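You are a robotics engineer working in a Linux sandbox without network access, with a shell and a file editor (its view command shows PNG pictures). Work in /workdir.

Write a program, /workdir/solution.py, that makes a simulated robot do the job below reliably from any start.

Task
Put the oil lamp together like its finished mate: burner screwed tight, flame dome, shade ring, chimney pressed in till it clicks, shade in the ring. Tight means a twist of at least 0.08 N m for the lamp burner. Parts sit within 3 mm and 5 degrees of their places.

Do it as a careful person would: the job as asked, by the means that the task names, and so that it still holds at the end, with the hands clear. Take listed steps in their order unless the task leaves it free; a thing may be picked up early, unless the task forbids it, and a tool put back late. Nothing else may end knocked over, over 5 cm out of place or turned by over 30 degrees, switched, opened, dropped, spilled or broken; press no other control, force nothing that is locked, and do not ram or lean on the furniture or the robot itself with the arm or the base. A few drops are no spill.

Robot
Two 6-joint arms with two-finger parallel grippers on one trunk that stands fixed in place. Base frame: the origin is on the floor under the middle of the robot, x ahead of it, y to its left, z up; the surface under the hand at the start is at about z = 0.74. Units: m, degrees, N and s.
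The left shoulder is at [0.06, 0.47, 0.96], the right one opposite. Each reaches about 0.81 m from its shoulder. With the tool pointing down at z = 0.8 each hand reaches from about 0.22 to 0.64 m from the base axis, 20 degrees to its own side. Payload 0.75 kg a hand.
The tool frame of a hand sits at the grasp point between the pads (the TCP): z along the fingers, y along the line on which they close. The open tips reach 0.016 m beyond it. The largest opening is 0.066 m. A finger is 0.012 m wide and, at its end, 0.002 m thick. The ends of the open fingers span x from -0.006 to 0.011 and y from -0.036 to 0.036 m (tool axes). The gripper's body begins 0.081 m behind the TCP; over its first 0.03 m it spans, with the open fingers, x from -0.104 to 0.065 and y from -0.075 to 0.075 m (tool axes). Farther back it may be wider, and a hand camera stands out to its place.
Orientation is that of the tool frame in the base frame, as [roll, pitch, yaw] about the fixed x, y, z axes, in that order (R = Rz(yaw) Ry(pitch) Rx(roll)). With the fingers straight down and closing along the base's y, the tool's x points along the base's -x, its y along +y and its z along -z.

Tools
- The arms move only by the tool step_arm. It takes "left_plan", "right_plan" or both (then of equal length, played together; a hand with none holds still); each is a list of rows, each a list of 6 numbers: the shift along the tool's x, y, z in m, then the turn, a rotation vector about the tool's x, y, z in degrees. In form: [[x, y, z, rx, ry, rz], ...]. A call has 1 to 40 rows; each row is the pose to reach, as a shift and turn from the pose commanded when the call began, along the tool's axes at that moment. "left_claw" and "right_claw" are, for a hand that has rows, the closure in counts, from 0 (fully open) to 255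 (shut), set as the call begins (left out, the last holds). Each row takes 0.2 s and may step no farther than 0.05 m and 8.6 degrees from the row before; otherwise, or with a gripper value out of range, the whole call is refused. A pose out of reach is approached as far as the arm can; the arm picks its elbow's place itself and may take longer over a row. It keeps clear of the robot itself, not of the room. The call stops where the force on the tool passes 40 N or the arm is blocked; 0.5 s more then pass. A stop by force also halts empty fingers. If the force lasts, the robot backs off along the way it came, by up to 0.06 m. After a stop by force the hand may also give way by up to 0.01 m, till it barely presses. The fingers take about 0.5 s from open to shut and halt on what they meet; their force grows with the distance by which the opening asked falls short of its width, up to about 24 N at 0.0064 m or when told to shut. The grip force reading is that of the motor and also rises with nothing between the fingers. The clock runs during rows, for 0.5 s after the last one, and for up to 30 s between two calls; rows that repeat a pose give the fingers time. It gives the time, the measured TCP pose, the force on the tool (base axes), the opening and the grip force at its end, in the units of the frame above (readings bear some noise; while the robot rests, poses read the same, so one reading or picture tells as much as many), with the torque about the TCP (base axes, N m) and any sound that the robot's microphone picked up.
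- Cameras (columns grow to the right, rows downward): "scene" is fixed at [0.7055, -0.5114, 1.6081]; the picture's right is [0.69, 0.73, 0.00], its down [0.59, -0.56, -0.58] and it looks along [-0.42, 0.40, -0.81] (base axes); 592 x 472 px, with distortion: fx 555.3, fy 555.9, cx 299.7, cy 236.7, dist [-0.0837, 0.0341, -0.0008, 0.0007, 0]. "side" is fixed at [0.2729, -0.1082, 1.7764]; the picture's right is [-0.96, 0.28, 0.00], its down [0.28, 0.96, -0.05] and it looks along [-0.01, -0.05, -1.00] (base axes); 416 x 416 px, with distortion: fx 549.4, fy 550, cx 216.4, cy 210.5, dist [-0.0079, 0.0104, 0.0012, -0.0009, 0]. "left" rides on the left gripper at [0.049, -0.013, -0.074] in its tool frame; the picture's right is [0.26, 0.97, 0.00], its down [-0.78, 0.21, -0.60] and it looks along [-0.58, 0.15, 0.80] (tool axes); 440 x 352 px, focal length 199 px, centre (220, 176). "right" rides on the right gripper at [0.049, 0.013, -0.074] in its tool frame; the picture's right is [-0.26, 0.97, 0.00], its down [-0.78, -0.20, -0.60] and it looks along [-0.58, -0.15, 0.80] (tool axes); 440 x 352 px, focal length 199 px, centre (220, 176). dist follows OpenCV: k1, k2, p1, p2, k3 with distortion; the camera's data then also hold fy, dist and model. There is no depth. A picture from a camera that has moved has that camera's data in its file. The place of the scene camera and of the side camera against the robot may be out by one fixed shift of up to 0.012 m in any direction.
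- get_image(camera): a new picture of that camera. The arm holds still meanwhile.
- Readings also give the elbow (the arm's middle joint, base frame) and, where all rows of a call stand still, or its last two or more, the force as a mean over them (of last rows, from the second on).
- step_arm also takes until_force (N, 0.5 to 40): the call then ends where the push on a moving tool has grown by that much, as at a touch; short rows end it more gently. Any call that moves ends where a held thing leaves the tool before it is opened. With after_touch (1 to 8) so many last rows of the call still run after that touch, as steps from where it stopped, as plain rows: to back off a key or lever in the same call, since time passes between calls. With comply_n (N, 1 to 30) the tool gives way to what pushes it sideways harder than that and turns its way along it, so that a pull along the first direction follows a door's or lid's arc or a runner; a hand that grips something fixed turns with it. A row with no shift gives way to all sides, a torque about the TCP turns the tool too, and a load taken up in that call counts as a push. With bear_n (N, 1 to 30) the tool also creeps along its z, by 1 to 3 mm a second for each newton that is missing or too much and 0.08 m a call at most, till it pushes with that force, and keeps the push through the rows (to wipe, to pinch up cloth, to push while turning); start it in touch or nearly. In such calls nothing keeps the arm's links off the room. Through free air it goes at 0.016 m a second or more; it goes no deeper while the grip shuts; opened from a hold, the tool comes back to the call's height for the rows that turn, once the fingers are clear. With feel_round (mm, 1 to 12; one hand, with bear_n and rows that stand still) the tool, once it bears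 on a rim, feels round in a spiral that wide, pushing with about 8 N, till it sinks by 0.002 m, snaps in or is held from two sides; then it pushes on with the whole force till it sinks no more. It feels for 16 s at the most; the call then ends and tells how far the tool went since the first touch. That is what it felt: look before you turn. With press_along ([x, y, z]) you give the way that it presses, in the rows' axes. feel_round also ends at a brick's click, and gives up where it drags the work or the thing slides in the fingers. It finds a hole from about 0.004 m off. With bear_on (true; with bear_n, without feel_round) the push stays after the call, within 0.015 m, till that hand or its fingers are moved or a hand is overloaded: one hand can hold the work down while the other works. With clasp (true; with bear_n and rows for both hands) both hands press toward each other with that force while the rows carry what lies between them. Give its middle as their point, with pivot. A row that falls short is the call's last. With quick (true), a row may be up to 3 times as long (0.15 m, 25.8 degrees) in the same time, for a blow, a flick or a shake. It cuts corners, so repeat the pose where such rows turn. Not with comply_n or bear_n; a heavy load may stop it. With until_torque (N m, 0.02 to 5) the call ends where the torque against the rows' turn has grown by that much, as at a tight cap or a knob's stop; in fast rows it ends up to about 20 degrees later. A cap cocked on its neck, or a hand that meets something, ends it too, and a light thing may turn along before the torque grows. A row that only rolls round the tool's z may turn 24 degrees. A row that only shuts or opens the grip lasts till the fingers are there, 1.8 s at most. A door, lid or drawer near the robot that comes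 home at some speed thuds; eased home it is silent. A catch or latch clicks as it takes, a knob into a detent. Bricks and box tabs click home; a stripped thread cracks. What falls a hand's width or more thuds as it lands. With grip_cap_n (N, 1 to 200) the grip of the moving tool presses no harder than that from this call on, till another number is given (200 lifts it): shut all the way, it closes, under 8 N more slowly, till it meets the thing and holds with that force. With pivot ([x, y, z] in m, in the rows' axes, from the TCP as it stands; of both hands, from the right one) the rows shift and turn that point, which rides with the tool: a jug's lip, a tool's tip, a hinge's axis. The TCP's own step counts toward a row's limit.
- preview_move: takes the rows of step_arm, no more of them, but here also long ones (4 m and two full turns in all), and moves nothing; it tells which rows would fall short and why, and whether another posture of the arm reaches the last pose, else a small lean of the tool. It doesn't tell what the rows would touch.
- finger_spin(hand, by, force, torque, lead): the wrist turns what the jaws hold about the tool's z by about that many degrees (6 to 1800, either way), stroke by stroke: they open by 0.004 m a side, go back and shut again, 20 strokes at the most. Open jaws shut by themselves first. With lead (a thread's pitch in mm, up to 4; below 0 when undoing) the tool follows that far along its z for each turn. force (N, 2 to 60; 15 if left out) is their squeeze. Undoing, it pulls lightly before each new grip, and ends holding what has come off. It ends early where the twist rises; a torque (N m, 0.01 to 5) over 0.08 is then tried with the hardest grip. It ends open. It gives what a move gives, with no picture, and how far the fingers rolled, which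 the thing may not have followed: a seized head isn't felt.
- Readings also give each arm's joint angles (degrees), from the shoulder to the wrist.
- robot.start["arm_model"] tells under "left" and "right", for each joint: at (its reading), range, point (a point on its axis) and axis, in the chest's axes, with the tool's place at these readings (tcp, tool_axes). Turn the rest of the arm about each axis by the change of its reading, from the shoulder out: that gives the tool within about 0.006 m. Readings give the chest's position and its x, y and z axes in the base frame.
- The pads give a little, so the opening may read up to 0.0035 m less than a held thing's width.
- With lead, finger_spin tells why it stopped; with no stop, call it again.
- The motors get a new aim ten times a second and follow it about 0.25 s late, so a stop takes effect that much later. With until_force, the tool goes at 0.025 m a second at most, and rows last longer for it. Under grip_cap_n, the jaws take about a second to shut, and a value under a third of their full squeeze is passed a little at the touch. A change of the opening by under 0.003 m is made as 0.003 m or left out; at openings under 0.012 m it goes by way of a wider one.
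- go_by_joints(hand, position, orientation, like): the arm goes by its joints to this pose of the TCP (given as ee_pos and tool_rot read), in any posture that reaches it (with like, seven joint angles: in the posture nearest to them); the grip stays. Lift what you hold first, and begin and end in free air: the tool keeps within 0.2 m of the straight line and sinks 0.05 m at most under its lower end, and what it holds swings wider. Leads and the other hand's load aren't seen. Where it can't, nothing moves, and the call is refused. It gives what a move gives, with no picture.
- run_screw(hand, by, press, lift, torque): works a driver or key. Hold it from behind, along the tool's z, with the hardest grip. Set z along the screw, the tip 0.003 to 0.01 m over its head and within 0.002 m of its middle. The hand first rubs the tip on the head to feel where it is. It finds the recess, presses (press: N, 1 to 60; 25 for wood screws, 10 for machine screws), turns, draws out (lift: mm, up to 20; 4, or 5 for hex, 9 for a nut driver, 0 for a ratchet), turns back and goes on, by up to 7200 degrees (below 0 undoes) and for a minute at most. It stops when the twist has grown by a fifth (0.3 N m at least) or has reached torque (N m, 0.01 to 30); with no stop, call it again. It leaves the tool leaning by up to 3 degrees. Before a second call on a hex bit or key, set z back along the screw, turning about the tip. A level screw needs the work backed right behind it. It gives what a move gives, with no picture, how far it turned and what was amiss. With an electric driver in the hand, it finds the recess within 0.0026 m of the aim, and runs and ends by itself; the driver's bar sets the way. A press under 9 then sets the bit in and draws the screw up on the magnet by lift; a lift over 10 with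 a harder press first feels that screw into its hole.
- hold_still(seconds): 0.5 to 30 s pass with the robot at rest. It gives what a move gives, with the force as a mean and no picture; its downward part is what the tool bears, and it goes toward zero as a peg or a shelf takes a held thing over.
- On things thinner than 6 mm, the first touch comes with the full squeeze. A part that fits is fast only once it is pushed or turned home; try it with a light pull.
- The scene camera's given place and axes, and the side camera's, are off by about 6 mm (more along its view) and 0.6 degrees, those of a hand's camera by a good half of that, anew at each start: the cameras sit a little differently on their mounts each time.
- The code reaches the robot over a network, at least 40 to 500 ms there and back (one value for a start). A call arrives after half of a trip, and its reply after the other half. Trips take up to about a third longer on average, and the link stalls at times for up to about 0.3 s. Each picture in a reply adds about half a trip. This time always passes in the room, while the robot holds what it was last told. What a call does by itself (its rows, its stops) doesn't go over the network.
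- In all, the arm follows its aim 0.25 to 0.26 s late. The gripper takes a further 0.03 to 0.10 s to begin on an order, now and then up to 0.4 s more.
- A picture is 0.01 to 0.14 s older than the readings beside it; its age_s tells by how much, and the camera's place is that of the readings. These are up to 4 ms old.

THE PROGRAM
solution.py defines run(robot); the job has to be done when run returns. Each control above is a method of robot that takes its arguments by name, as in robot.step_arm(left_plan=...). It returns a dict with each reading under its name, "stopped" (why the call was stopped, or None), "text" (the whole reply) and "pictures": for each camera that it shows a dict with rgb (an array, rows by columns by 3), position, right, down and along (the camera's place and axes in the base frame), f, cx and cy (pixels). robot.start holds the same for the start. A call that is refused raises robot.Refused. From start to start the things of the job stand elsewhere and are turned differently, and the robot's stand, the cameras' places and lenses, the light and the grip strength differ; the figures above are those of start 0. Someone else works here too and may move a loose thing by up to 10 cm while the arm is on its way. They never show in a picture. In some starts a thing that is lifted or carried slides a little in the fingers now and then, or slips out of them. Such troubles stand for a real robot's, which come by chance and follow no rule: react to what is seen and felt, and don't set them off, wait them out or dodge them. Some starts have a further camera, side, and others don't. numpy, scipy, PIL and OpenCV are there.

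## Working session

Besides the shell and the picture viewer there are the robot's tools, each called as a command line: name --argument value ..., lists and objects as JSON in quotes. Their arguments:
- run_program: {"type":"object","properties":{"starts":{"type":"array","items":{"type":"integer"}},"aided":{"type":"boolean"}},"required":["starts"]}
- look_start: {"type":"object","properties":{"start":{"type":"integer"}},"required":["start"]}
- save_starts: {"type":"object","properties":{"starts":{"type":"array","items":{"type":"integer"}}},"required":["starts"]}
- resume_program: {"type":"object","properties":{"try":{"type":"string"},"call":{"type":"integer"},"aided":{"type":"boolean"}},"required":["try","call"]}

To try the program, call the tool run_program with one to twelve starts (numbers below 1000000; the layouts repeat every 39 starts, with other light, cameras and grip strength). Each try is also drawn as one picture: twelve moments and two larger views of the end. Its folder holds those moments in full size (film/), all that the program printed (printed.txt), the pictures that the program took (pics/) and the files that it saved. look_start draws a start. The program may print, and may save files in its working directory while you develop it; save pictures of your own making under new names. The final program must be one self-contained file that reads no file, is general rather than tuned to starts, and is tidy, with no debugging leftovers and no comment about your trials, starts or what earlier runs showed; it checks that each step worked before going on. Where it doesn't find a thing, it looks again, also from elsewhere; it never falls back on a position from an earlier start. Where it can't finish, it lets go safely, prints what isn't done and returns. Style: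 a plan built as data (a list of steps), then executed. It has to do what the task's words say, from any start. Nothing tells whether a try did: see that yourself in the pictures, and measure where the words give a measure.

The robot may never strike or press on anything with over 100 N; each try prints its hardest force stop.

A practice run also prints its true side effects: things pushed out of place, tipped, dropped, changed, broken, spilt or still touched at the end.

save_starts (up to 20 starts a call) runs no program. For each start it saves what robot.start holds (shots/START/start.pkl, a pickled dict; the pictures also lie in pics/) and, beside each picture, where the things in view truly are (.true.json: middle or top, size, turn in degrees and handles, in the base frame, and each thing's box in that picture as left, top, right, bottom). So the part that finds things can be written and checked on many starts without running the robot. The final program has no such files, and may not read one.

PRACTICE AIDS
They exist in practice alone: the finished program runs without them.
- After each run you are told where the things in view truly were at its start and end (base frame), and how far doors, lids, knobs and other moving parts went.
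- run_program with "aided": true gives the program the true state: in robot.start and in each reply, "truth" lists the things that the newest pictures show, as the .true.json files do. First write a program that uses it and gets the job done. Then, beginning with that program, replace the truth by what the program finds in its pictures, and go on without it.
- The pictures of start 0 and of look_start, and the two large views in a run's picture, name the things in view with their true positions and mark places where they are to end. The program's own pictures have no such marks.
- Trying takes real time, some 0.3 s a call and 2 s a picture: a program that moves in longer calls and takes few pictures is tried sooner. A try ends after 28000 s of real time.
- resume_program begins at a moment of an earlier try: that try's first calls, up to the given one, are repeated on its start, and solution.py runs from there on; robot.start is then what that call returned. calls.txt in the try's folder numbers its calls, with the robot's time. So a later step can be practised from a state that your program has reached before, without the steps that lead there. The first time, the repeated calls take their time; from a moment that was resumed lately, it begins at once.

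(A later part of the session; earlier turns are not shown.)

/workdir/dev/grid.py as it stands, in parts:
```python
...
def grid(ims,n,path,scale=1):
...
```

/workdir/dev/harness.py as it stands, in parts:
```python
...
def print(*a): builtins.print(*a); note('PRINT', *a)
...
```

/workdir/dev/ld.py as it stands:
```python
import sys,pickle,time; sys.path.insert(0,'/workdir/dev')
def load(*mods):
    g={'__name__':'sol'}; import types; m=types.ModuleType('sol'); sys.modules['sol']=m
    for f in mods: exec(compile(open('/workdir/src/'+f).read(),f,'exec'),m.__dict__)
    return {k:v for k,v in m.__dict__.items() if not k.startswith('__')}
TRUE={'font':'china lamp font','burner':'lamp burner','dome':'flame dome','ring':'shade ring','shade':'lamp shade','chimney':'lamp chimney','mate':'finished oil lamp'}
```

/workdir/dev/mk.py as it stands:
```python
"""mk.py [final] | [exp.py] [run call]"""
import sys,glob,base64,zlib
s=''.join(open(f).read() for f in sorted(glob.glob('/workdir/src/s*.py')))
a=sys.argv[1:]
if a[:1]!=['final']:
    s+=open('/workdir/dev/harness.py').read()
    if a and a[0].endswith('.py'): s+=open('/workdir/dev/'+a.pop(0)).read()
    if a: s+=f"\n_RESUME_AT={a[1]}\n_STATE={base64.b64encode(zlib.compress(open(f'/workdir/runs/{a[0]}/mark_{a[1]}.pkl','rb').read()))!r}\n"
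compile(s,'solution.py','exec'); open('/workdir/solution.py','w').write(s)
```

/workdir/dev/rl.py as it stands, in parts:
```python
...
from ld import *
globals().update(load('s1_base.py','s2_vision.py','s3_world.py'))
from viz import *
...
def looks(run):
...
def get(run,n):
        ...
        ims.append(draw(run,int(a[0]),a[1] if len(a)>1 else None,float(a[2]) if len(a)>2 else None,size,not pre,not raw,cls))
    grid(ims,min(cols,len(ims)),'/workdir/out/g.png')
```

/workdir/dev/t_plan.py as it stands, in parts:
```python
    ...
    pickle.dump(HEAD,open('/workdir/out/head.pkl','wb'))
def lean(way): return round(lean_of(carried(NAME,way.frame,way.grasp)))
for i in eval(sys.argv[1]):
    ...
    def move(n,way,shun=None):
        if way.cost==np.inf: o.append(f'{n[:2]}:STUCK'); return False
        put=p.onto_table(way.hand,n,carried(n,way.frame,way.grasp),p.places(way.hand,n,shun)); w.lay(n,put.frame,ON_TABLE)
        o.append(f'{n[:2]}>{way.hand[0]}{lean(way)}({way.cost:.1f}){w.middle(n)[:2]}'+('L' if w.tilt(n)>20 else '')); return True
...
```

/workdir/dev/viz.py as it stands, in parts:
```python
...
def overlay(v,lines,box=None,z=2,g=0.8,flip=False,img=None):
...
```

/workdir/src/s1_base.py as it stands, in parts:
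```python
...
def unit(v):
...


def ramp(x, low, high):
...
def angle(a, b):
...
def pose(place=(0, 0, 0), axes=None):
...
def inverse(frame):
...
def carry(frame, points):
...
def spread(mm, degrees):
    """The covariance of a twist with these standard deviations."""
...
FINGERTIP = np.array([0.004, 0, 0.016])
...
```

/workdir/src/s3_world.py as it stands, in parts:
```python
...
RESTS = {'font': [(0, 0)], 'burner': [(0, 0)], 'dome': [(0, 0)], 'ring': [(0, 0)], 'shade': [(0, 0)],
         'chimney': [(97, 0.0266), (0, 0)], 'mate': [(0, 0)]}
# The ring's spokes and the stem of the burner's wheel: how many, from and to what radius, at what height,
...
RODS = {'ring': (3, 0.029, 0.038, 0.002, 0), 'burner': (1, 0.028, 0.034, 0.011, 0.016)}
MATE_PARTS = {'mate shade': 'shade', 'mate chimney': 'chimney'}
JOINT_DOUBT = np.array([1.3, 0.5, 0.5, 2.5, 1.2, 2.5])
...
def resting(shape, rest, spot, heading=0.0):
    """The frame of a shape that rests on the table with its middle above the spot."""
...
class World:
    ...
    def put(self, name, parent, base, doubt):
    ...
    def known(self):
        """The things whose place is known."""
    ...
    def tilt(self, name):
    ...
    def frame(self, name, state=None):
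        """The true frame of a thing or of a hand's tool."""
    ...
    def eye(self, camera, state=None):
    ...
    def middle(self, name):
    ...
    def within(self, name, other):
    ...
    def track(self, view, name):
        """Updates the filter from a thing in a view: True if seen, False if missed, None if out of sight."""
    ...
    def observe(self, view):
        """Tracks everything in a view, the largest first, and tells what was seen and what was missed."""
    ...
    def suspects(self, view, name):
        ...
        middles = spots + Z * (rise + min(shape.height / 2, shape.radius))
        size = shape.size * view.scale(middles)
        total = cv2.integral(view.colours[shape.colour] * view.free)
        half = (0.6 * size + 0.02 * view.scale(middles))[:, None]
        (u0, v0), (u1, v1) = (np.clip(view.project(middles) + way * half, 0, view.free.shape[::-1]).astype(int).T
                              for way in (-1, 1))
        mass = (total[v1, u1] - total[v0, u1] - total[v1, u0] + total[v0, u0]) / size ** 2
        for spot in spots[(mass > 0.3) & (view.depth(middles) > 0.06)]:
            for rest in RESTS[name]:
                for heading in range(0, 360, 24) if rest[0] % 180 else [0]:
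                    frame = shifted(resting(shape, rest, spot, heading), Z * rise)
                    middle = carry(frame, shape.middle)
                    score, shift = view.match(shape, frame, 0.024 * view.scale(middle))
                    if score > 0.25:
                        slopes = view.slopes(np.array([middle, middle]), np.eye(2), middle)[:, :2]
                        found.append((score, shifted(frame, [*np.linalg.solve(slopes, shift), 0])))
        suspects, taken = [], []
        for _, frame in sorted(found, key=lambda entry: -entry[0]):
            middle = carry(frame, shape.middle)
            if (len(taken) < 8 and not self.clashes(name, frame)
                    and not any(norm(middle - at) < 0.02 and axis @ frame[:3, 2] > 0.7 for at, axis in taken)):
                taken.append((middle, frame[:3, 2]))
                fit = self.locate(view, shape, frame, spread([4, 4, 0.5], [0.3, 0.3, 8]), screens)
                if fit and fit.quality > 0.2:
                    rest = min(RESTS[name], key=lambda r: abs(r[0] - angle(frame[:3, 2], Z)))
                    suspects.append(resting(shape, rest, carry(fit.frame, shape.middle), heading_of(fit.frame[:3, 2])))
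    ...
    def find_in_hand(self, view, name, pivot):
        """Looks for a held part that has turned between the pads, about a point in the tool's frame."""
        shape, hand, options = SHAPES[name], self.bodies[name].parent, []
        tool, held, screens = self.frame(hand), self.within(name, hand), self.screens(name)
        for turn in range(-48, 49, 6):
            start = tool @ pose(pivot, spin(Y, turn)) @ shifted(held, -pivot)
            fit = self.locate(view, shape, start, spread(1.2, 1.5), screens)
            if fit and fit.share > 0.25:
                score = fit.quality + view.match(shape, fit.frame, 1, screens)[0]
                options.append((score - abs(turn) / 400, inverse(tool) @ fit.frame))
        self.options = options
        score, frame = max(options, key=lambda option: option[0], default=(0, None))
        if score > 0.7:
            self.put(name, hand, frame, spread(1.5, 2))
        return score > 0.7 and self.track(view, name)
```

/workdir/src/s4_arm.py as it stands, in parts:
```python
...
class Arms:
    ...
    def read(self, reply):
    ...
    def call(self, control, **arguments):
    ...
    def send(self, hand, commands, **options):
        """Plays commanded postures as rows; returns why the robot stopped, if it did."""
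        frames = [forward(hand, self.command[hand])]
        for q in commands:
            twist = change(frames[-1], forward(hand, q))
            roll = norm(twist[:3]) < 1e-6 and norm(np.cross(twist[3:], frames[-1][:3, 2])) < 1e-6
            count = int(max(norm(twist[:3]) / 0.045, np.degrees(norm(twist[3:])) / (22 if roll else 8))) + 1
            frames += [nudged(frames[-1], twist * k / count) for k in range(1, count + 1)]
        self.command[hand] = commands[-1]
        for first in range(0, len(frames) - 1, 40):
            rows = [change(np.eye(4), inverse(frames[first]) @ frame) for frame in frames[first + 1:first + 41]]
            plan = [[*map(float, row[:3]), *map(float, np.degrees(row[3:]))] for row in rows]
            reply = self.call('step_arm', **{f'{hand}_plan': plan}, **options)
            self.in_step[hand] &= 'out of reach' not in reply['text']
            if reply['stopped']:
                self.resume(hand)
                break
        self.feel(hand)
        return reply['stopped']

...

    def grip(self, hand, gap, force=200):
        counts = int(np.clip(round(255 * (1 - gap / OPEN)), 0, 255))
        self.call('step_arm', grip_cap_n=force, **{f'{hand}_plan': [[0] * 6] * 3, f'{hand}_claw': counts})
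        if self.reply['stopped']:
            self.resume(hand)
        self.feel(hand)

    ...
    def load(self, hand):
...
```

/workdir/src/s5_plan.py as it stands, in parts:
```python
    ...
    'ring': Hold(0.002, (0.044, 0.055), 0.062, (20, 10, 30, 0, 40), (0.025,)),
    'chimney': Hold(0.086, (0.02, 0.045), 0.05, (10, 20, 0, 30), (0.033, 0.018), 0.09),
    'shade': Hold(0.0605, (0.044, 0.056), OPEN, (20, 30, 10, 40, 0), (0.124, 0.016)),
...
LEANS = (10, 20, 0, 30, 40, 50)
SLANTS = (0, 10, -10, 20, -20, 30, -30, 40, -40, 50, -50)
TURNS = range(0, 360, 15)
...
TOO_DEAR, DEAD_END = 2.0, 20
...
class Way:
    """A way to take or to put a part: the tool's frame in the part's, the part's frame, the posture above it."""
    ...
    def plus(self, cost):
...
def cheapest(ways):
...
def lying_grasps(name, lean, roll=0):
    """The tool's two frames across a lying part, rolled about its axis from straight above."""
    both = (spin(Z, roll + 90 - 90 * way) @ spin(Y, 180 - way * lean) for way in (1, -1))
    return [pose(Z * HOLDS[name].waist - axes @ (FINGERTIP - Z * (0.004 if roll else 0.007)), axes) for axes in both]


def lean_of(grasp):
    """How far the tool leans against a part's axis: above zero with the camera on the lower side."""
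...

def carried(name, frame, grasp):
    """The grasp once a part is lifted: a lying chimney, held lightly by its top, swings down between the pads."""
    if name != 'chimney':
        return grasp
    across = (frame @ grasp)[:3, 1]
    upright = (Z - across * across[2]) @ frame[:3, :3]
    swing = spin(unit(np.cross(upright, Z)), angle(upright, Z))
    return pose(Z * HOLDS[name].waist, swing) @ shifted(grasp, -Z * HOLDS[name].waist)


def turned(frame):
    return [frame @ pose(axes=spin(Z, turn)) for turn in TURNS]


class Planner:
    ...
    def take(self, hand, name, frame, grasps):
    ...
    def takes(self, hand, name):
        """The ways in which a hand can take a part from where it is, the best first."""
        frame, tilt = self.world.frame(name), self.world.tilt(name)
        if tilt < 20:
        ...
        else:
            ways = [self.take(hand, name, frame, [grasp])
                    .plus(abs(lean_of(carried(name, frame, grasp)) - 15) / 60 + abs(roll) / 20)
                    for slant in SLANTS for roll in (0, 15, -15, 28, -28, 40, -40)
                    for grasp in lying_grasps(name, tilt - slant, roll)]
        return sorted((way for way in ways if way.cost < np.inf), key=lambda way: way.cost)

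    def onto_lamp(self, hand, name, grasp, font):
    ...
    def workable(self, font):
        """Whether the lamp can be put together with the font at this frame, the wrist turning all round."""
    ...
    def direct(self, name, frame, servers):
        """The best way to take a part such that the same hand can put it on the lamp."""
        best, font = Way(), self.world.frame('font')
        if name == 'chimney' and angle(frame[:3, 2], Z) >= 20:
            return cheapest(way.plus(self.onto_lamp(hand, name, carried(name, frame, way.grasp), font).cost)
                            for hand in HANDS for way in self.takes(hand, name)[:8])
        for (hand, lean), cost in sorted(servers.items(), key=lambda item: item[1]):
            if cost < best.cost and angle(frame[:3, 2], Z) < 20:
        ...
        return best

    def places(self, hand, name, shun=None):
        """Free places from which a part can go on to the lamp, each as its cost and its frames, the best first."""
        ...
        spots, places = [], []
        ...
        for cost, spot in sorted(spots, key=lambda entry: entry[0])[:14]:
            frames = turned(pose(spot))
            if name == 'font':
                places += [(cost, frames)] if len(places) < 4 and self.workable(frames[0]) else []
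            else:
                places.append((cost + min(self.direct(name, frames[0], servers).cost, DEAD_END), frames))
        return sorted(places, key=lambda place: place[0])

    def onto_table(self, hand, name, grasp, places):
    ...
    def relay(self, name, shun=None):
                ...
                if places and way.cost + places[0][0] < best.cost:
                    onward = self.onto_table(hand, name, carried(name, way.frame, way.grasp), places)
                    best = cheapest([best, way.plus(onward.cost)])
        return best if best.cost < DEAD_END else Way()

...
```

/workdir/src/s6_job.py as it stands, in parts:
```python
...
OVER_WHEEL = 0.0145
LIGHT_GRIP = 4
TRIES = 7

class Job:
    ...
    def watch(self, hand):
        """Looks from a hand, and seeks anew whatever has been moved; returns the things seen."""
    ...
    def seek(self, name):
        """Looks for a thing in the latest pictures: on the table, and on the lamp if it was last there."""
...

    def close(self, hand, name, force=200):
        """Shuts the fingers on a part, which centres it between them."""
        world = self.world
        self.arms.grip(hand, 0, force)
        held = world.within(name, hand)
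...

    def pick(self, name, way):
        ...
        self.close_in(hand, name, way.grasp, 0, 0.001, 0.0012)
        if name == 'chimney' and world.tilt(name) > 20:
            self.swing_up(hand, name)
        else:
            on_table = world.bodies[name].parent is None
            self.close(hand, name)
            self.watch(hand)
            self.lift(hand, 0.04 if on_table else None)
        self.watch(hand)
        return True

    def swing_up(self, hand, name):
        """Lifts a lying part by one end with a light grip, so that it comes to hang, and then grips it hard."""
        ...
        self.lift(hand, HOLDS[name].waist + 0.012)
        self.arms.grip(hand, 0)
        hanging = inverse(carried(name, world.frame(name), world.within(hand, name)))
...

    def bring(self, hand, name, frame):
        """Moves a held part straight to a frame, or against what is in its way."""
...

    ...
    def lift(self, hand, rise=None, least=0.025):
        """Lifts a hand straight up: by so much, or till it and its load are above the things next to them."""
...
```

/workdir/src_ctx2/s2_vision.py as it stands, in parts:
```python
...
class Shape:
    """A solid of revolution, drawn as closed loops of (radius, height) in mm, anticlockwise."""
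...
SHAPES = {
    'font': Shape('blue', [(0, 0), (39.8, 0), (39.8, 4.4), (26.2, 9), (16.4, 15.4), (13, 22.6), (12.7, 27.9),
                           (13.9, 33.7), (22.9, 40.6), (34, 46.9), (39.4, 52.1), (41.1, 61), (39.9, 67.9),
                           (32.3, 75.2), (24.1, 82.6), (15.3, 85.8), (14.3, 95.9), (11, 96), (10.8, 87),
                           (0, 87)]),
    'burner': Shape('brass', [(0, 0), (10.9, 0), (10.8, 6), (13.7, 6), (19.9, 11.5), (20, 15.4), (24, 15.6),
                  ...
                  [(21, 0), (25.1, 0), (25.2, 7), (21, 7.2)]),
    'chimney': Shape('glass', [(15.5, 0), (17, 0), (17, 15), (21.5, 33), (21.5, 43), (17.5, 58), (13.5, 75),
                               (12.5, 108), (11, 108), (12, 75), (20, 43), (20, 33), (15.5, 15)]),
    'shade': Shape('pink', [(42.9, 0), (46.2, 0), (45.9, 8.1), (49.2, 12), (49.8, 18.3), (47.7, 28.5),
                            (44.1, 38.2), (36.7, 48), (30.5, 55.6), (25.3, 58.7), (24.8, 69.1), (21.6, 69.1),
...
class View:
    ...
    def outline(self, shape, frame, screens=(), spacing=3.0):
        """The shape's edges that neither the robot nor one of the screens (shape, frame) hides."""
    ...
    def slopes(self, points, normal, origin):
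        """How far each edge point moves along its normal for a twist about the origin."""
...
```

```bash
cd /workdir; python3 - <<'E'
import re
p='src/s5_plan.py'; s=open(p).read()
s=s.replace("(0.033, 0.018), 0.09),","(0.033, 0.018), 0.087),")
s=s.replace("SLANTS = (0, 10, -10, 20, -20, 30, -30, 40, -40, 50, -50)","SLANTS = (30, 22, 38, 10, 0, -15, -30, -45, 48)")
a=s.index("def carried("); b=s.index("def turned(")
s=s[:a]+s[b:]
s=s.replace("""            ways = [self.take(hand, name, frame, [grasp])
                    .plus(abs(lean_of(carried(name, frame, grasp)) - 15) / 60 + abs(roll) / 20)
                    for slant in SLANTS for roll in (0, 15, -15, 28, -28, 40, -40)
""","""            ways = [self.take(hand, name, frame, [grasp]).plus(0.15 * rank + abs(roll) / 20)
                    for rank, slant in enumerate(SLANTS) for roll in (0, 15, -15, 28, -28, 40, -40)
""")
s=s.replace('''        """The best way to take a part such that the same hand can put it on the lamp."""
        best, font = Way(), self.world.frame('font')
        if name == 'chimney' and angle(frame[:3, 2], Z) >= 20:
            return cheapest(way.plus(self.onto_lamp(hand, name, carried(name, frame, way.grasp), font).cost)
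                            for hand in HANDS for way in self.takes(hand, name)[:8])
''','''        """The best way to take a standing part such that the same hand can put it on the lamp."""
        best = Way()
''')
s=s.replace('''            frames = turned(pose(spot))
            if name == 'font':
                places += [(cost, frames)] if len(places) < 4 and self.workable(frames[0]) else []
            else:
                places.append((cost + min(self.direct(name, frames[0], servers).cost, DEAD_END), frames))
''','''            for rest in RESTS[name]:
                frames = [resting(shape, rest, spot, turn) for turn in TURNS]
                if rest[0]:
                    grasps = lying_grasps(name, rest[0] - SLANTS[0])
                    places.append((cost + 4, [f for f in frames if self.take(hand, name, f, grasps).cost < 0.7]))
                elif name == 'font':
                    places += [(cost, frames)] if len(places) < 4 and self.workable(frames[0]) else []
                else:
                    places.append((cost + min(self.direct(name, frames[0], servers).cost, DEAD_END), frames))
''')
s=s.replace('''                    onward = self.onto_table(hand, name, carried(name, way.frame, way.grasp), places)
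                    best = cheapest([best, way.plus(onward.cost)])
''','''                    best = cheapest([best, way.plus(self.onto_table(hand, name, way.grasp, places).cost)])
''')
s=s.replace("FINGERTIP - Z * (0.004 if roll else 0.007)","FINGERTIP - Z * (0.004 if roll else 0.008)")
open(p,'w').write(s)
p='src/s6_job.py'; s=open(p).read()
a=s.index("    def swing_up("); b=s.index("    def bring(")
s=s[:a]+s[b:]
s=s.replace('''        if name == 'chimney' and world.tilt(name) > 20:
            self.swing_up(hand, name)
        else:
            on_table = world.bodies[name].parent is None
            self.close(hand, name)
            self.watch(hand)
            self.lift(hand, 0.04 if on_table else None)
''','''        on_table = world.bodies[name].parent is None
        self.close(hand, name)
        self.watch(hand)
        self.lift(hand, 0.04 if on_table else None)
''')
s=s.replace("LIGHT_GRIP = 4\n","").replace("def close(self, hand, name, force=200):","def close(self, hand, name):").replace("self.arms.grip(hand, 0, force)","self.arms.grip(hand, 0)")
open(p,'w').write(s)
p='src/s4_arm.py'; s=open(p).read()
s=s.replace("def grip(self, hand, gap, force=200):","def grip(self, hand, gap):").replace("self.call('step_arm', grip_cap_n=force, **{","self.call('step_arm', **{")
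open(p,'w').write(s)
p='dev/t_plan.py'; s=open(p).read()
s=s.replace("carried(NAME,way.frame,way.grasp)","way.grasp").replace("carried(n,way.frame,way.grasp)","way.grasp")
open(p,'w').write(s)
E
cd dev; (python3 t_plan.py "range(0,39,2)" > /tmp/p0.txt &  python3 t_plan.py "range(1,39,2)" > /tmp/p1.txt; wait); cat /tmp/p0.txt /tmp/p1.txt | sort -n
```

```text
0 bu:r0(0.4) do:r20(0.6) ri:r20(0.8) ch>r75(1.7)[ 0.31 -0.09] ch:r10(0.3) sh:r20(0.4) 6s
1 bu:r0(0.5) do:r20(0.5) ri>l20(1.7)[0.34 0.06] ri:r20(0.4) ch>r-97(6.3)[ 0.52 -0.42]L ch>r-67(1.5)[ 0.52 -0.42] ch:r10(0.3) sh:r20(0.5) 9s
2 bu:r0(0.6) do:r20(0.8) ri:l20(0.6) ch>r-67(1.3)[ 0.34 -0.27] ch:r10(0.2) sh:r20(0.3) 6s
3 bu:r0(0.6) do:r10(0.4) ri:r20(1.1) ch>r75(2.3)[ 0.4  -0.15] ch:r10(0.2) sh:r20(0.7) 6s
4 bu:r0(0.8) do:r20(0.5) ri>l40(5.0)[ 0.34 -0.  ] ri:r20(0.3) ch>r-67(1.5)[ 0.4  -0.39] ch:r10(0.3) sh:r20(0.5) 6s
5 fo>r10(0.5)[ 0.34 -0.06] bu>r30(2.5)[ 0.49 -0.39] bu:r0(0.4) do:l20(0.9) ri:l20(0.4) ch>r112(5.6)[ 0.49 -0.39]L ch>r75(1.4)[ 0.49 -0.36] ch:r10(0.3) sh:r20(0.5) 10s
6 bu:r0(0.4) do:r20(0.7) ri:r20(0.3) ch>r75(1.9)[ 0.4  -0.12] ch:r10(0.3) sh:r20(0.4) 8s
7 bu>r20(1.6)[ 0.52 -0.42] bu:r0(0.5) do:r20(0.6) ri:r20(0.4) ch>l67(1.8)[ 0.34 -0.  ] ch:r10(0.3) sh:r20(0.6) 6s
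8 bu:r0(0.5) do:r10(0.6) ri:l20(0.4) ch>r87(4.6)[ 0.43 -0.15] ch:r10(0.3) sh:r20(0.6) 8s
9 bu:r0(1.5) do:r10(0.8) ri:l20(0.7) ch>r87(3.3)[ 0.52 -0.36] ch:r10(0.3) sh:r20(0.5) 7s
10 bu>r20(2.1)[ 0.52 -0.42] bu:r0(0.5) do:l20(0.3) ri:l20(0.6) ch>r-97(5.0)[ 0.43 -0.27]L ch>r-67(1.4)[ 0.4  -0.33] ch:r10(0.3) sh:r20(0.6) 14s
11 fo>r20(0.7)[ 0.37 -0.09] bu:r0(1.4) ch>r87(4.7)[ 0.52 -0.36] do>r40(3.3)[ 0.55 -0.21] do:r20(0.3) ri:l20(0.5) ch:r10(0.3) sh:r20(0.5) 7s
12 fo>r10(0.6)[ 0.37 -0.3 ] bu:r0(0.5) do:r30(1.5) ri>l20(1.5)[ 0.34 -0.  ] ri:r20(0.3) ch>r-67(2.0)[ 0.43 -0.15] ch:r10(0.2) sh:r30(0.8) 7s
13 bu:r0(1.0) do:r10(0.5) ri:r30(1.9) ch>r-67(2.5)[ 0.34 -0.3 ] ch:r10(0.2) sh:r20(0.5) 9s
14 bu>l10(1.5)[ 0.31 -0.  ] bu:r0(0.5) do:r10(0.5) ri:r20(0.4) ch>r75(2.8)[ 0.52 -0.33] ch:r10(0.2) sh:r30(0.7) 7s
15 fo>r10(0.4)[ 0.43 -0.12] bu>l10(1.5)[0.31 0.03] bu:r0(0.7) do:r20(0.9) ri>l10(1.0)[0.34 0.06] ri:r20(0.4) ch>r-97(7.3)[ 0.31 -0.24]L ch>r-67(1.5)[ 0.31 -0.24] ch:r10(0.2) sh:r20(0.4) 17s
16 bu:r0(0.5) do:r20(1.2) ri>l10(2.2)[0.28 0.06] ri:r20(0.4) ch>r-67(1.5)[ 0.4  -0.36] ch:r10(0.2) sh:r20(0.5) 8s
17 bu>l10(2.3)[0.28 0.06] bu:r0(1.0) do:r20(0.6) ri>l20(2.7)[0.31 0.09] ri:r20(0.5) ch>r-67(1.5)[ 0.4  -0.36] ch:r10(0.3) sh:r20(0.3) 8s
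18 bu:r0(0.7) do:r20(0.6) ri:r20(0.4) ch>r75(1.4)[ 0.52 -0.42] ch:r10(0.3) sh:r20(0.4) 5s
19 bu>r10(1.8)[ 0.28 -0.03] bu:l0(0.6) do:r30(1.6) ri:l20(0.8) ch>r127(6.3)[ 0.46 -0.21]L ch>r75(2.3)[ 0.46 -0.21] ch:r30(1.2) sh:r40(1.3) 8s
20 bu:r0(0.4) do:l20(0.6) ri:l20(0.4) ch>r-67(2.2)[ 0.43 -0.24] ch:r10(0.3) sh:r20(0.6) 8s
21 bu>r30(2.5)[ 0.52 -0.33] bu:r0(0.5) do:r20(1.0) ri>l20(3.9)[0.46 0.03] ri:r20(0.9) ch>l67(2.4)[0.34 0.09] ch:r20(0.5) sh:r20(0.3) 9s
22 bu:r0(0.4) do:r20(0.4) ri:r20(0.6) ch>r75(2.0)[ 0.49 -0.24] ch:r10(0.3) sh:r20(0.6) 7s
23 bu>r10(3.3)[ 0.28 -0.06] bu:l0(1.0) do:r20(0.7) ri:l20(1.2) ch>r67(1.6)[ 0.52 -0.33] ch:r20(0.5) sh:r30(0.8) 6s
24 bu>l10(1.3)[ 0.31 -0.  ] bu:r0(0.5) do:r20(0.3) ri>l30(2.1)[0.34 0.06] ri:r20(0.3) ch>r-67(2.8)[ 0.52 -0.21] ch:r10(0.3) sh:r20(0.4) 9s
25 bu:r0(1.6) do:r20(0.6) ri:l30(1.0) ch>r75(1.7)[ 0.34 -0.18] ch:r10(0.3) sh:r20(0.6) 8s
26 bu:r0(1.0) do:r20(0.5) ri:l30(1.0) ch>r-112(5.3)[ 0.43 -0.42]L ch>r-67(1.5)[ 0.43 -0.42] ch:r10(0.2) sh:r20(0.4) 10s
27 bu>r30(2.8)[ 0.52 -0.36] bu:r0(0.5) do:r30(1.3) ri:l30(1.4) ch>l87(4.4)[ 0.31 -0.  ] ch:r10(0.3) sh:r20(0.5) 6s
28 bu:r0(1.1) do:r20(0.7) ri:r20(0.4) ch>r75(1.7)[ 0.31 -0.12] ch:r10(0.3) sh:r20(0.6) 7s
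29 bu:r0(0.5) do:r20(0.7) ri:r30(1.2) ch>r67(1.4)[ 0.49 -0.42] ch:r10(0.3) sh:r20(0.5) 5s
30 bu>r20(2.1)[ 0.52 -0.33] bu:r0(0.5) do:r20(0.6) ri:r20(0.4) ch>r87(3.9)[ 0.34 -0.06] ch:r10(0.3) sh:r20(0.6) 10s
31 fo>r20(0.8)[ 0.49 -0.36] bu:r0(0.5) do:r20(0.4) ri>l10(2.9)[0.28 0.12] ri:r20(0.8) ch>r-67(1.3)[ 0.34 -0.18] ch:r10(0.2) sh:r20(0.3) 8s
32 fo>l30(1.9)[ 0.31 -0.03] bu:l0(0.5) do:r20(0.4) ri:l20(0.3) ch>r127(6.3)[ 0.52 -0.42]L ch>r75(1.5)[ 0.52 -0.42] ch:r10(0.3) sh:r20(0.3) 7s
33 bu:r0(0.6) do:r20(0.5) ri>l20(1.5)[ 0.34 -0.  ] ri:r20(0.3) chimney:STUCK sh:r20(0.3) 1s
34 bu:r0(1.2) do:r10(0.6) ri>l20(1.4)[0.34 0.06] ri:r20(0.4) ch>r67(1.3)[ 0.37 -0.3 ] ch:r10(0.2) sh:r20(0.3) 7s
35 bu:r0(0.6) do:r20(0.7) ri:r20(0.3) ch>r67(1.6)[ 0.46 -0.24] ch:r20(0.5) sh:r20(0.6) 6s
36 bu:r0(0.8) do:r20(0.5) ri>l20(1.4)[0.34 0.06] ri:r20(0.3) ch>r-67(1.4)[ 0.49 -0.24] ch:r10(0.2) sh:r20(0.5) 6s
37 bu:r0(0.4) do:r20(0.8) ri:r20(0.5) ch>r75(3.0)[ 0.34 -0.06] ch:r10(0.3) sh:r20(0.5) 8s
38 bu:r0(0.5) do:r20(0.6) ri:r30(1.2) ch>r87(4.4)[ 0.34 -0.06] ch:r10(0.3) sh:r20(0.6) 8s
```

```bash
cd /workdir; sed -i 's/places.append((cost + 4, \[f for f/places.append((cost + 2.6, [f for f/' src/s5_plan.py; cd dev; cat > t_hand.py <<'E'
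from rl import *
globals().update(load('s1_base.py','s2_vision.py','s3_world.py','s4_arm.py','s5_plan.py'))
import rl; rl.World=World
def test(run,n,nominal_from=None,waist=None):
    w,v,truth=get(run,n); h=v.camera
    if nominal_from:
        w0,v0,_=get(run,nominal_from); w.put('chimney',h,w0.within('chimney',h),spread(1.5,3))
    for k in w.known():
        if k not in('chimney','mate chimney'): w.track(v,k)
    t0=time.time(); before=w.tilt('chimney'); tr=None
    r=w.find_in_hand(v,'chimney',FINGERTIP-Z*0.008)
    print(run,n,r,'tilt before %.0f after %.1f true'%(before,w.tilt('chimney')),truth.get('chimney',{}).get('tilt'),'err',(w.middle('chimney')-truth['chimney']['centre'])*1e3,'%.1fs'%(time.time()-t0))
    print('    ',np.round([e for e,f in w.options],2))
    return overlay(v,[(v.outline(SHAPES['chimney'],w.frame('chimney'),(),2),(0,0,255))],None,1,flip=True)
ims=[test('022',n,180) for n in (180,182,184,186)]+[test('023',n,189) for n in (193,196,198)]
L=looks('024')[0]
held=[l[0] for l in L if l[3]['bodies'].get('chimney',(None,))[0]=='right']
print(held)
ims+=[test('024',n) for n in held[10:12]+held[19:27:2]]
grid(ims,4,'/workdir/out/g.png')
E
sed -i 's/for turn in range(-48, 49, 6):/for turn in range(-60, 61, 5):/' ../src/s3_world.py; python3 t_hand.py
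```

```text
022 180 True tilt before 97 after 94.8 true 97 err [-6.78 -1.67  0.94] 0.8s
     [0.49 0.5  0.69 0.53 0.49 0.53 0.8  0.73 0.76 0.7  0.81 1.39 1.39 1.41 1.23 1.08 0.97 0.84 0.85 0.28 0.37 0.47 0.18 0.1  0.23]
022 182 True tilt before 97 after 68.9 true 70 err [-7.1  -2.39  1.54] 0.8s
     [ 0.17  0.01  0.07  0.1   0.07  0.39  0.4   0.34  0.41  0.11  0.6   0.49 -0.08  0.07  0.4   0.44  0.32  1.09  1.1   0.71  0.31  0.32  0.18  0.07  0.9 ]
022 184 True tilt before 1 after 26.1 true 26 err [-4.95 -1.64  2.03] 0.8s
     [-0.1  -0.1  -0.09 -0.08 -0.01  0.09  0.01  0.09  0.11  0.2   0.21  0.21  0.22  0.2   0.24  0.32  0.39  1.48  1.47  0.35  0.07  0.28  0.09  0.84  0.85]
022 186 True tilt before 1 after 26.0 true 25 err [-5.17 -0.89  1.84] 0.8s
     [-0.16 -0.09 -0.09 -0.08  0.03  0.17  0.13  0.15  0.11  0.26  0.26  0.25  0.26  0.25  0.27  0.55  0.28  1.5   1.51  0.19  0.26  0.22  0.09  0.21  0.88]
023 193 True tilt before 97 after 60.0 true 60 err [-7.86 -1.8   1.85] 0.9s
     [0.5  0.48 0.32 0.28 0.29 0.23 0.25 0.1  0.14 0.17 0.   0.11 0.29 0.14 0.12 0.21 0.26 0.47 1.05 0.89 0.48 0.26 0.38 0.31]
023 196 True tilt before 96 after 58.9 true 60 err [-6.09 -2.84  2.44] 0.8s
     [ 0.37  0.38  0.35  0.36  0.23  0.18  0.43  0.41  0.42  0.43  0.35 -0.02  0.12  0.21  0.22  0.23  0.25  0.35  0.61  1.1   0.68 -0.03 -0.06  0.38  0.22]
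023 198 True tilt before 97 after 60.0 true 61 err [-6.64 -2.43  1.07] 0.8s
     [ 0.55  0.5   0.31  0.26  0.19  0.14  0.14  0.2   0.13  0.11  0.08  0.19  0.05  0.06  0.13  0.16 -0.02  0.19  0.31  0.88  0.63  0.25  0.3   0.15  0.1 ]
[18, 24, 28, 42, 48, 52, 66, 72, 76, 92, 98, 102, 115, 121, 125, 139, 145, 149, 162, 168, 172, 187, 193, 197, 212, 218, 222]
024 98 True tilt before 101 after 95.3 true 97 err [ 4.28  1.86 -4.99] 0.7s
     [0.94 1.06 1.1  1.18 1.27 1.33 1.31 1.27 1.33 1.34 1.29 1.43 1.38 1.33 1.16 0.92 0.83 0.71 0.46 0.53 0.16 0.16]
024 102 True tilt before 102 after 94.8 true 97 err [ 4.52  2.13 -4.81] 0.7s
     [0.91 0.99 1.12 1.22 1.31 1.33 1.26 1.22 1.29 1.24 1.34 1.44 1.4  1.35 1.16 0.93 0.8  0.61 0.53 0.55 0.53 0.1  0.08]
024 168 True tilt before 99 after 95.2 true 97 err [ 5.36  2.14 -8.25] 0.7s
     [0.45 0.8  0.77 0.84 0.91 0.93 0.92 0.95 0.91 1.17 1.56 1.63 1.54 1.4  1.03 0.79 0.78 0.78 0.67 0.62 0.43 0.65 0.29 0.28 0.24]
024 187 True tilt before 97 after 93.0 true 97 err [ 1.47  4.54 -1.03] 0.8s
     [0.62 0.47 0.47 0.85 0.85 0.94 0.93 0.98 1.23 1.45 1.59 1.59 1.56 1.46 1.4  1.31 1.24 1.01 1.04 1.07 1.06 0.88 0.82 0.7  0.73]
024 197 True tilt before 94 after 93.9 true 96 err [ 1.22  4.59 -1.94] 0.8s
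     [0.77 0.72 0.5  0.47 0.88 0.89 0.94 0.92 1.17 1.25 1.35 1.43 1.5  1.24 1.32 1.31 1.28 1.21 1.05 1.12 1.13 0.93 0.92 0.82 0.75]
024 218 True tilt before 94 after 92.5 true 97 err [ 1.54  4.81 -1.06] 0.8s
     [0.95 1.   1.11 1.22 1.27 1.23 1.14 1.32 1.44 1.38 1.42 1.51 1.69 1.68 1.58 1.19 1.14 1.17 1.1  1.08 0.98 0.73 0.71 0.64 0.67]
```

View /workdir/out/g.png

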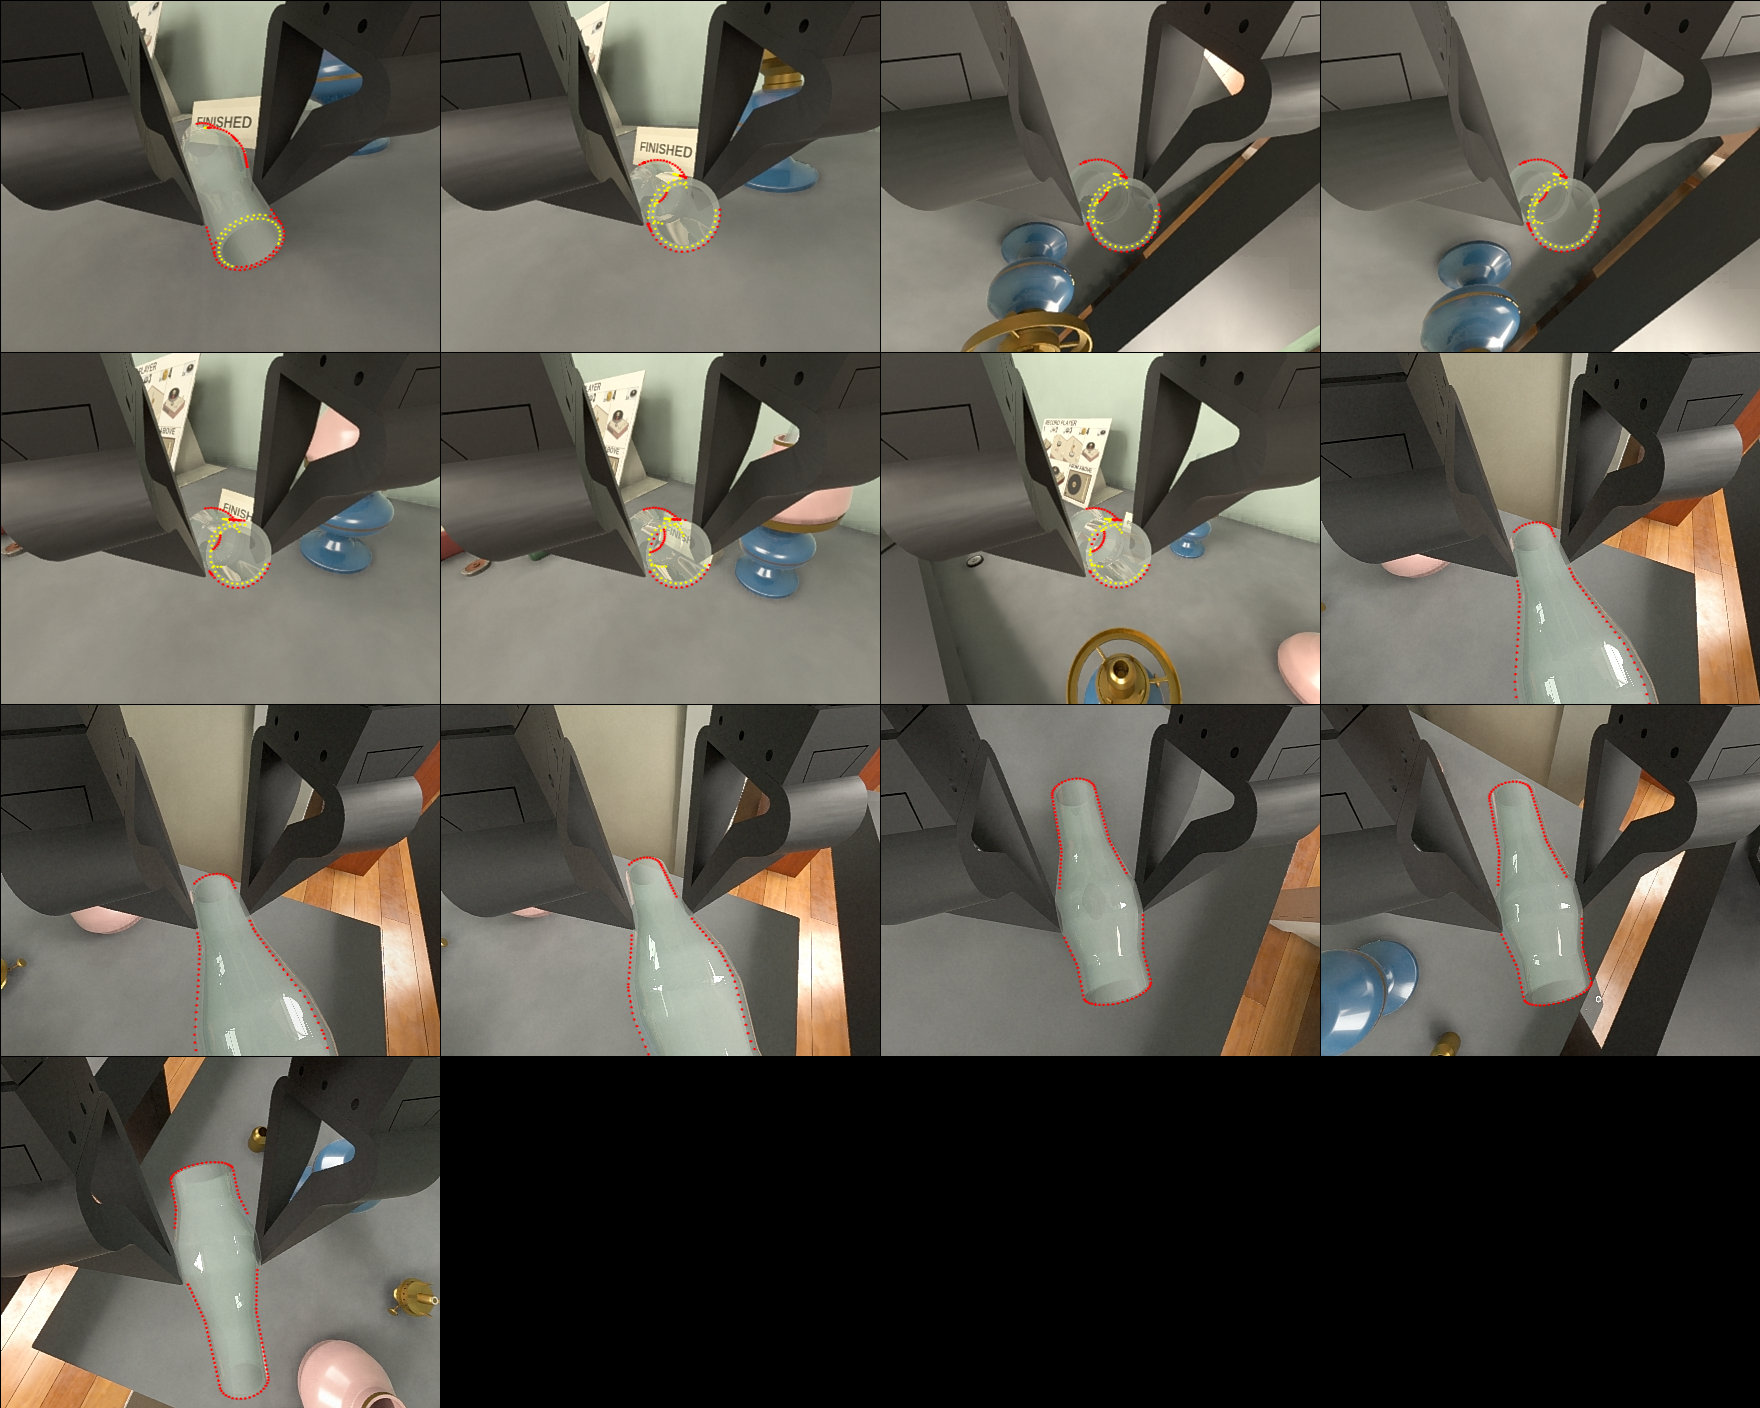

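```bash
cd /workdir/dev; cat > mchim.py <<'E'
from rl import *
import copy
zs=np.array([0,8,15,24,33,38,43,50,58,66,75,85,96,108.])
r=np.interp(zs,[0,15,33,43,58,75,108],[17,17,21.5,21.5,17.5,13.5,12.5])
def shape(r): return Shape('glass',[(r[0]-1.5,0)]+list(zip(r,zs))+list(zip(r-1.5,zs))[::-1][:-1])
data=[]
for l in looks('024')[0]:
    if l[1]=='right' and 'chimney' in l[3]['bodies']:
        w,v,truth=get('024',l[0]); res=w.observe(v)
        if res.get('chimney'): data.append([v,w.frame('chimney'),w.frame('chimney'),l[0]])
print(len(data))
for it in range(7):
    S=shape(r); A=[];b=[]
    N=np.zeros((len(zs),)*2); g=np.zeros(len(zs)); tot=[]
    for d in data:
        v,f,f0,n=d
        fit=v.fit(S,f,f0,spread(6,6),(),(3,3,2,1.5) if it<2 else (2,1.5))
        if not fit: continue
        d[1]=f=fit.frame; L=v.outline(S,f,(),2.0)
        off,st=v.seek(L.uv,L.normal,2.5 if it<4 else 1.5); off=off+0.15
        loc=carry(inverse(f),L.points); J=v.slopes(L.points,L.normal,f[:3,3])
        rad=unit(loc*[1,1,0])@f[:3,:3].T; k=(J[:,:3]*rad).sum(1)/1000
        B=np.array([np.interp(loc[:,2]*1000,zs,e) for e in np.eye(len(zs))]).T*k[:,None]
        wt=L.rim*ramp(st,2,6)/(1+(off/0.8)**2)
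        H=J.T@(J*wt[:,None])+np.linalg.inv(spread(6,6)); C=B.T@(J*wt[:,None])
        N+=B.T@(B*wt[:,None])-C@np.linalg.solve(H,C.T); g+=B.T@(wt*off)-C@np.linalg.solve(H,J.T@(wt*off)); tot.append(fit.quality)
    step=np.linalg.solve(N+np.eye(len(zs))*20,g); r=r+step; print(it,np.mean(tot).round(3),r)
S=shape(r); grid([overlay(d[0],[(d[0].outline(S,d[1],(),4),(0,0,255))],None,1.3,flip=True) for d in data[5::9]][:6],3,'/workdir/out/g.png')
E
python3 mchim.py
```

```text
55
0 0.804 [16.86 16.81 16.64 19.   21.47 21.5  21.62 19.98 17.87 15.95 13.75 13.42 13.13 12.68]
1 0.869 [16.66 16.62 16.41 18.79 21.44 21.54 21.69 20.38 18.24 16.23 13.95 13.6  13.3  12.86]
2 0.911 [16.46 16.43 16.23 18.63 21.36 21.54 21.67 20.69 18.47 16.42 14.07 13.7  13.39 12.97]
3 0.961 [16.34 16.33 16.16 18.56 21.31 21.56 21.65 20.82 18.56 16.47 14.13 13.74 13.41 13.04]
4 0.961 [16.28 16.31 16.13 18.54 21.29 21.57 21.63 20.87 18.58 16.48 14.15 13.74 13.42 13.07]
5 0.96 [16.26 16.31 16.13 18.53 21.29 21.57 21.63 20.88 18.57 16.48 14.16 13.74 13.42 13.07]
6 0.96 [16.26 16.31 16.12 18.53 21.29 21.57 21.63 20.89 18.58 16.48 14.16 13.74 13.42 13.07]
```

View /workdir/out/g.png

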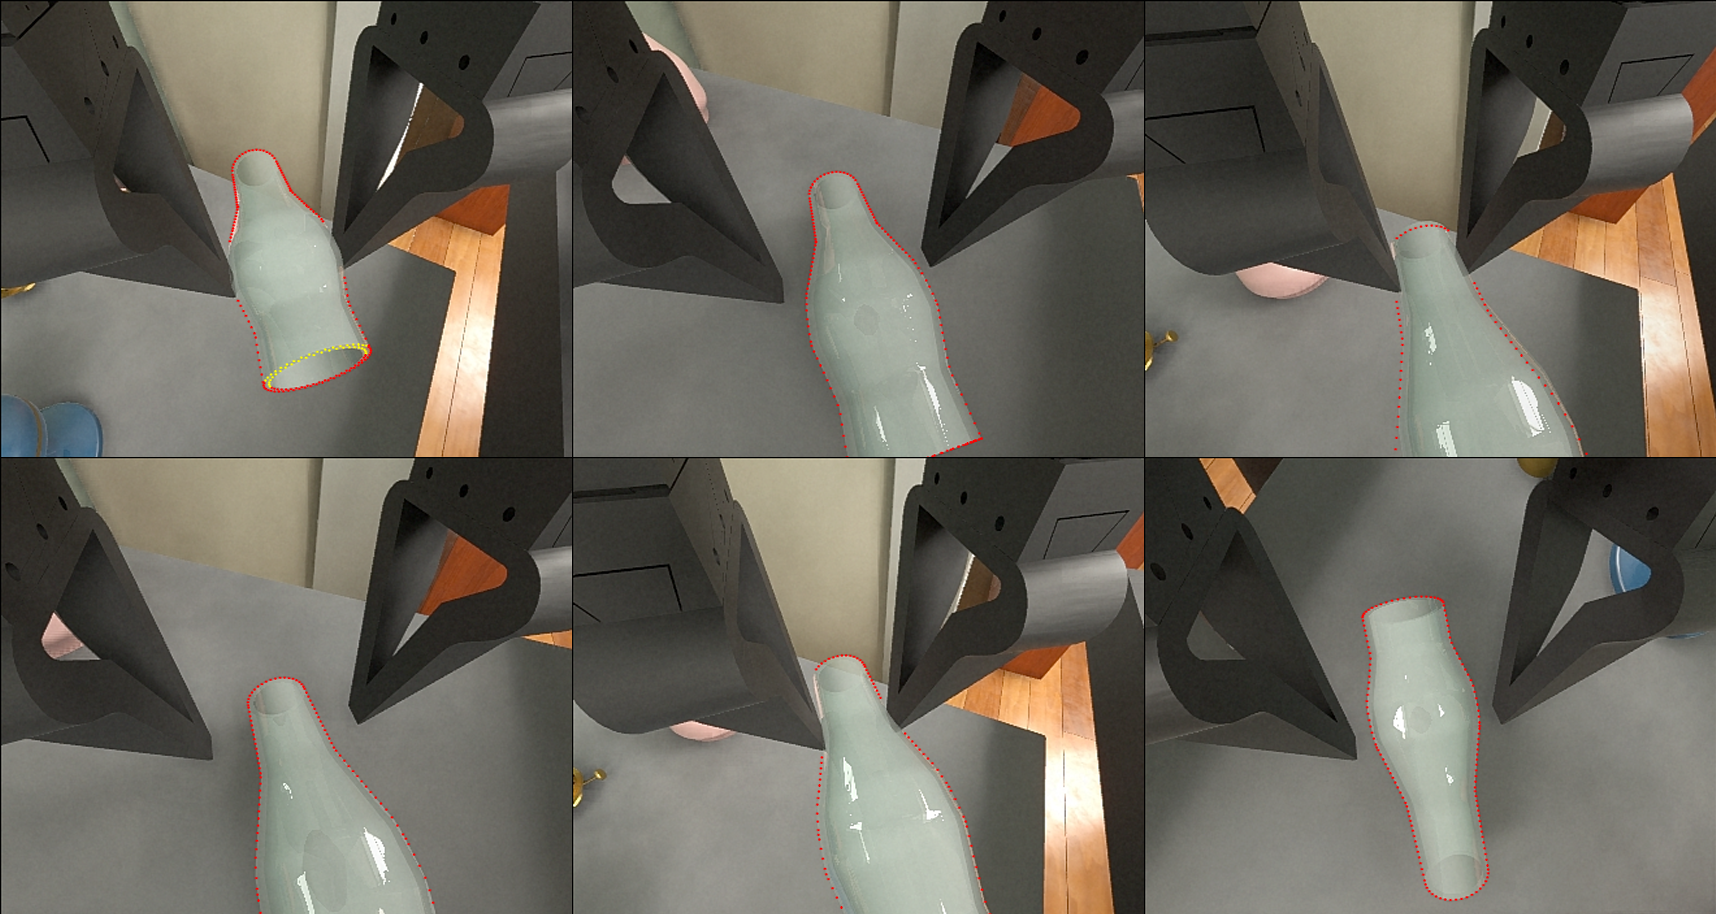

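```bash
cd /workdir; python3 - <<'E'
p='src/s2_vision.py'; s=open(p).read()
a=s.index("    'chimney': Shape("); b=s.index("    'shade': Shape(")
s=s[:a]+"""    'chimney': Shape('glass', [(14.7, 0), (16.25, 0), (16.2, 16.4), (21.55, 33.8), (21.6, 47.3), (14.1, 75),
                               (13.05, 108), (11.5, 108), (12.6, 75), (20, 47), (20, 34), (14.7, 16.5)]),
"""+s[b:]
open(p,'w').write(s)
p='src/s3_world.py'; s=open(p).read()
s=s.replace("[(97, 0.0266), (0, 0)]","[(97.5, 0.0272), (0, 0)]")
open(p,'w').write(s)
E
cd dev; python3 t_hand.py | grep -v "^  "; cd ..; python3 dev/mk.py 022_start2 164
```

```text
022 180 True tilt before 97 after 97.8 true 97 err [-6.16 -0.07  0.7 ] 0.9s
022 182 True tilt before 97 after 42.9 true 70 err [ -3.09 -18.43  -6.39] 1.0s
022 184 True tilt before 1 after 25.7 true 26 err [-5.72 -0.64  0.03] 1.0s
022 186 True tilt before 1 after 25.6 true 25 err [-6.09  0.06 -0.24] 0.9s
023 193 True tilt before 97 after 56.6 true 60 err [-7.32 -0.97 -2.98] 0.8s
023 196 True tilt before 96 after 59.7 true 60 err [-5.75 -0.13  1.02] 1.0s
023 198 True tilt before 97 after 59.6 true 61 err [-5.13  0.64 -0.65] 0.8s
[18, 24, 28, 42, 48, 52, 66, 72, 76, 92, 98, 102, 115, 121, 125, 139, 145, 149, 162, 168, 172, 187, 193, 197, 212, 218, 222]
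024 98 True tilt before 101 after 90.9 true 97 err [ 2.2   3.94 -5.31] 0.9s
024 102 True tilt before 102 after 98.2 true 97 err [ 2.31  3.47 -2.73] 0.7s
024 168 True tilt before 99 after 94.1 true 97 err [ 3.4   4.54 -8.75] 0.8s
024 187 True tilt before 97 after 97.3 true 97 err [2.2  4.08 0.39] 0.8s
024 197 True tilt before 94 after 104.1 true 96 err [-0.92  5.48 -5.87] 0.8s
024 218 True tilt before 94 after 96.8 true 97 err [1.83 3.98 0.32] 0.8s
```

resume_program --try "022_start2" --call 164 --aided true

```text
start 2: the program ran to its end; ended at 693 s after 184 calls; force stops 1, the hardest at 44 N; side effects: none; picture: runs/025_start2/film.png
truly, at the start (base frame, m): china lamp font middle [0.298, -0.117, 0.788], turned 28.0 degrees; flame dome middle [0.206, -0.004, 0.753], turned 55.0 degrees; shade ring middle [0.379, 0.117, 0.744], turned 180.0 degrees; lamp shade middle [0.508, -0.273, 0.774], turned 86.0 degrees; lamp burner middle [0.492, -0.135, 0.76], turned -76.0 degrees; lamp chimney middle [0.506, 0.012, 0.76], turned -127.0 degrees; finished oil lamp middle [0.648, -0.02, 0.851], turned -120.0 degrees; new idler wheel middle [0.258, 0.35, 0.745], turned -90.0 degrees; cracked idler wheel middle [0.348, 0.345, 0.745], turned -90.0 degrees; green scrap tray middle [0.463, 0.325, 0.751], turned -90.0 degrees
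truly, at the end (base frame, m): china lamp font middle [0.304, -0.119, 0.788], turned 27.0 degrees; flame dome middle [0.304, -0.119, 0.868], turned -45.0 degrees; shade ring middle [0.303, -0.119, 0.853], turned -131.0 degrees; lamp shade middle [0.508, -0.273, 0.774], turned 86.0 degrees; lamp burner middle [0.308, -0.122, 0.849], turned -37.0 degrees; lamp chimney middle [0.304, -0.119, 0.908], turned -16.0 degrees; portable record player middle [0.378, 0.54, 0.796], turned -90.0 degrees; new idler wheel middle [0.258, 0.35, 0.745], turned -90.0 degrees; cracked idler wheel middle [0.348, 0.345, 0.745], turned -90.0 degrees; green scrap tray middle [0.463, 0.325, 0.751], turned -90.0 degrees
Trouble when I came to press the chimney in till it clicks: the right arm does not get to its place.
Trouble when I came to press the chimney in till it clicks: the chimney is not where it was.
Trouble when I came to press the chimney in till it clicks: the chimney is not where it was.
Trouble when I came to press the chimney in till it clicks: the chimney is not where it was.
Trouble when I came to press the chimney in till it clicks: the chimney is not where it was.
Trouble when I came to press the chimney in till it clicks: the chimney is not where it was.
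Trouble when I came to press the chimney in till it clicks: the chimney is not where it was.
Not done: press the chimney in till it clicks; set the shade in the ring; clear the hands and check the lamp.
```

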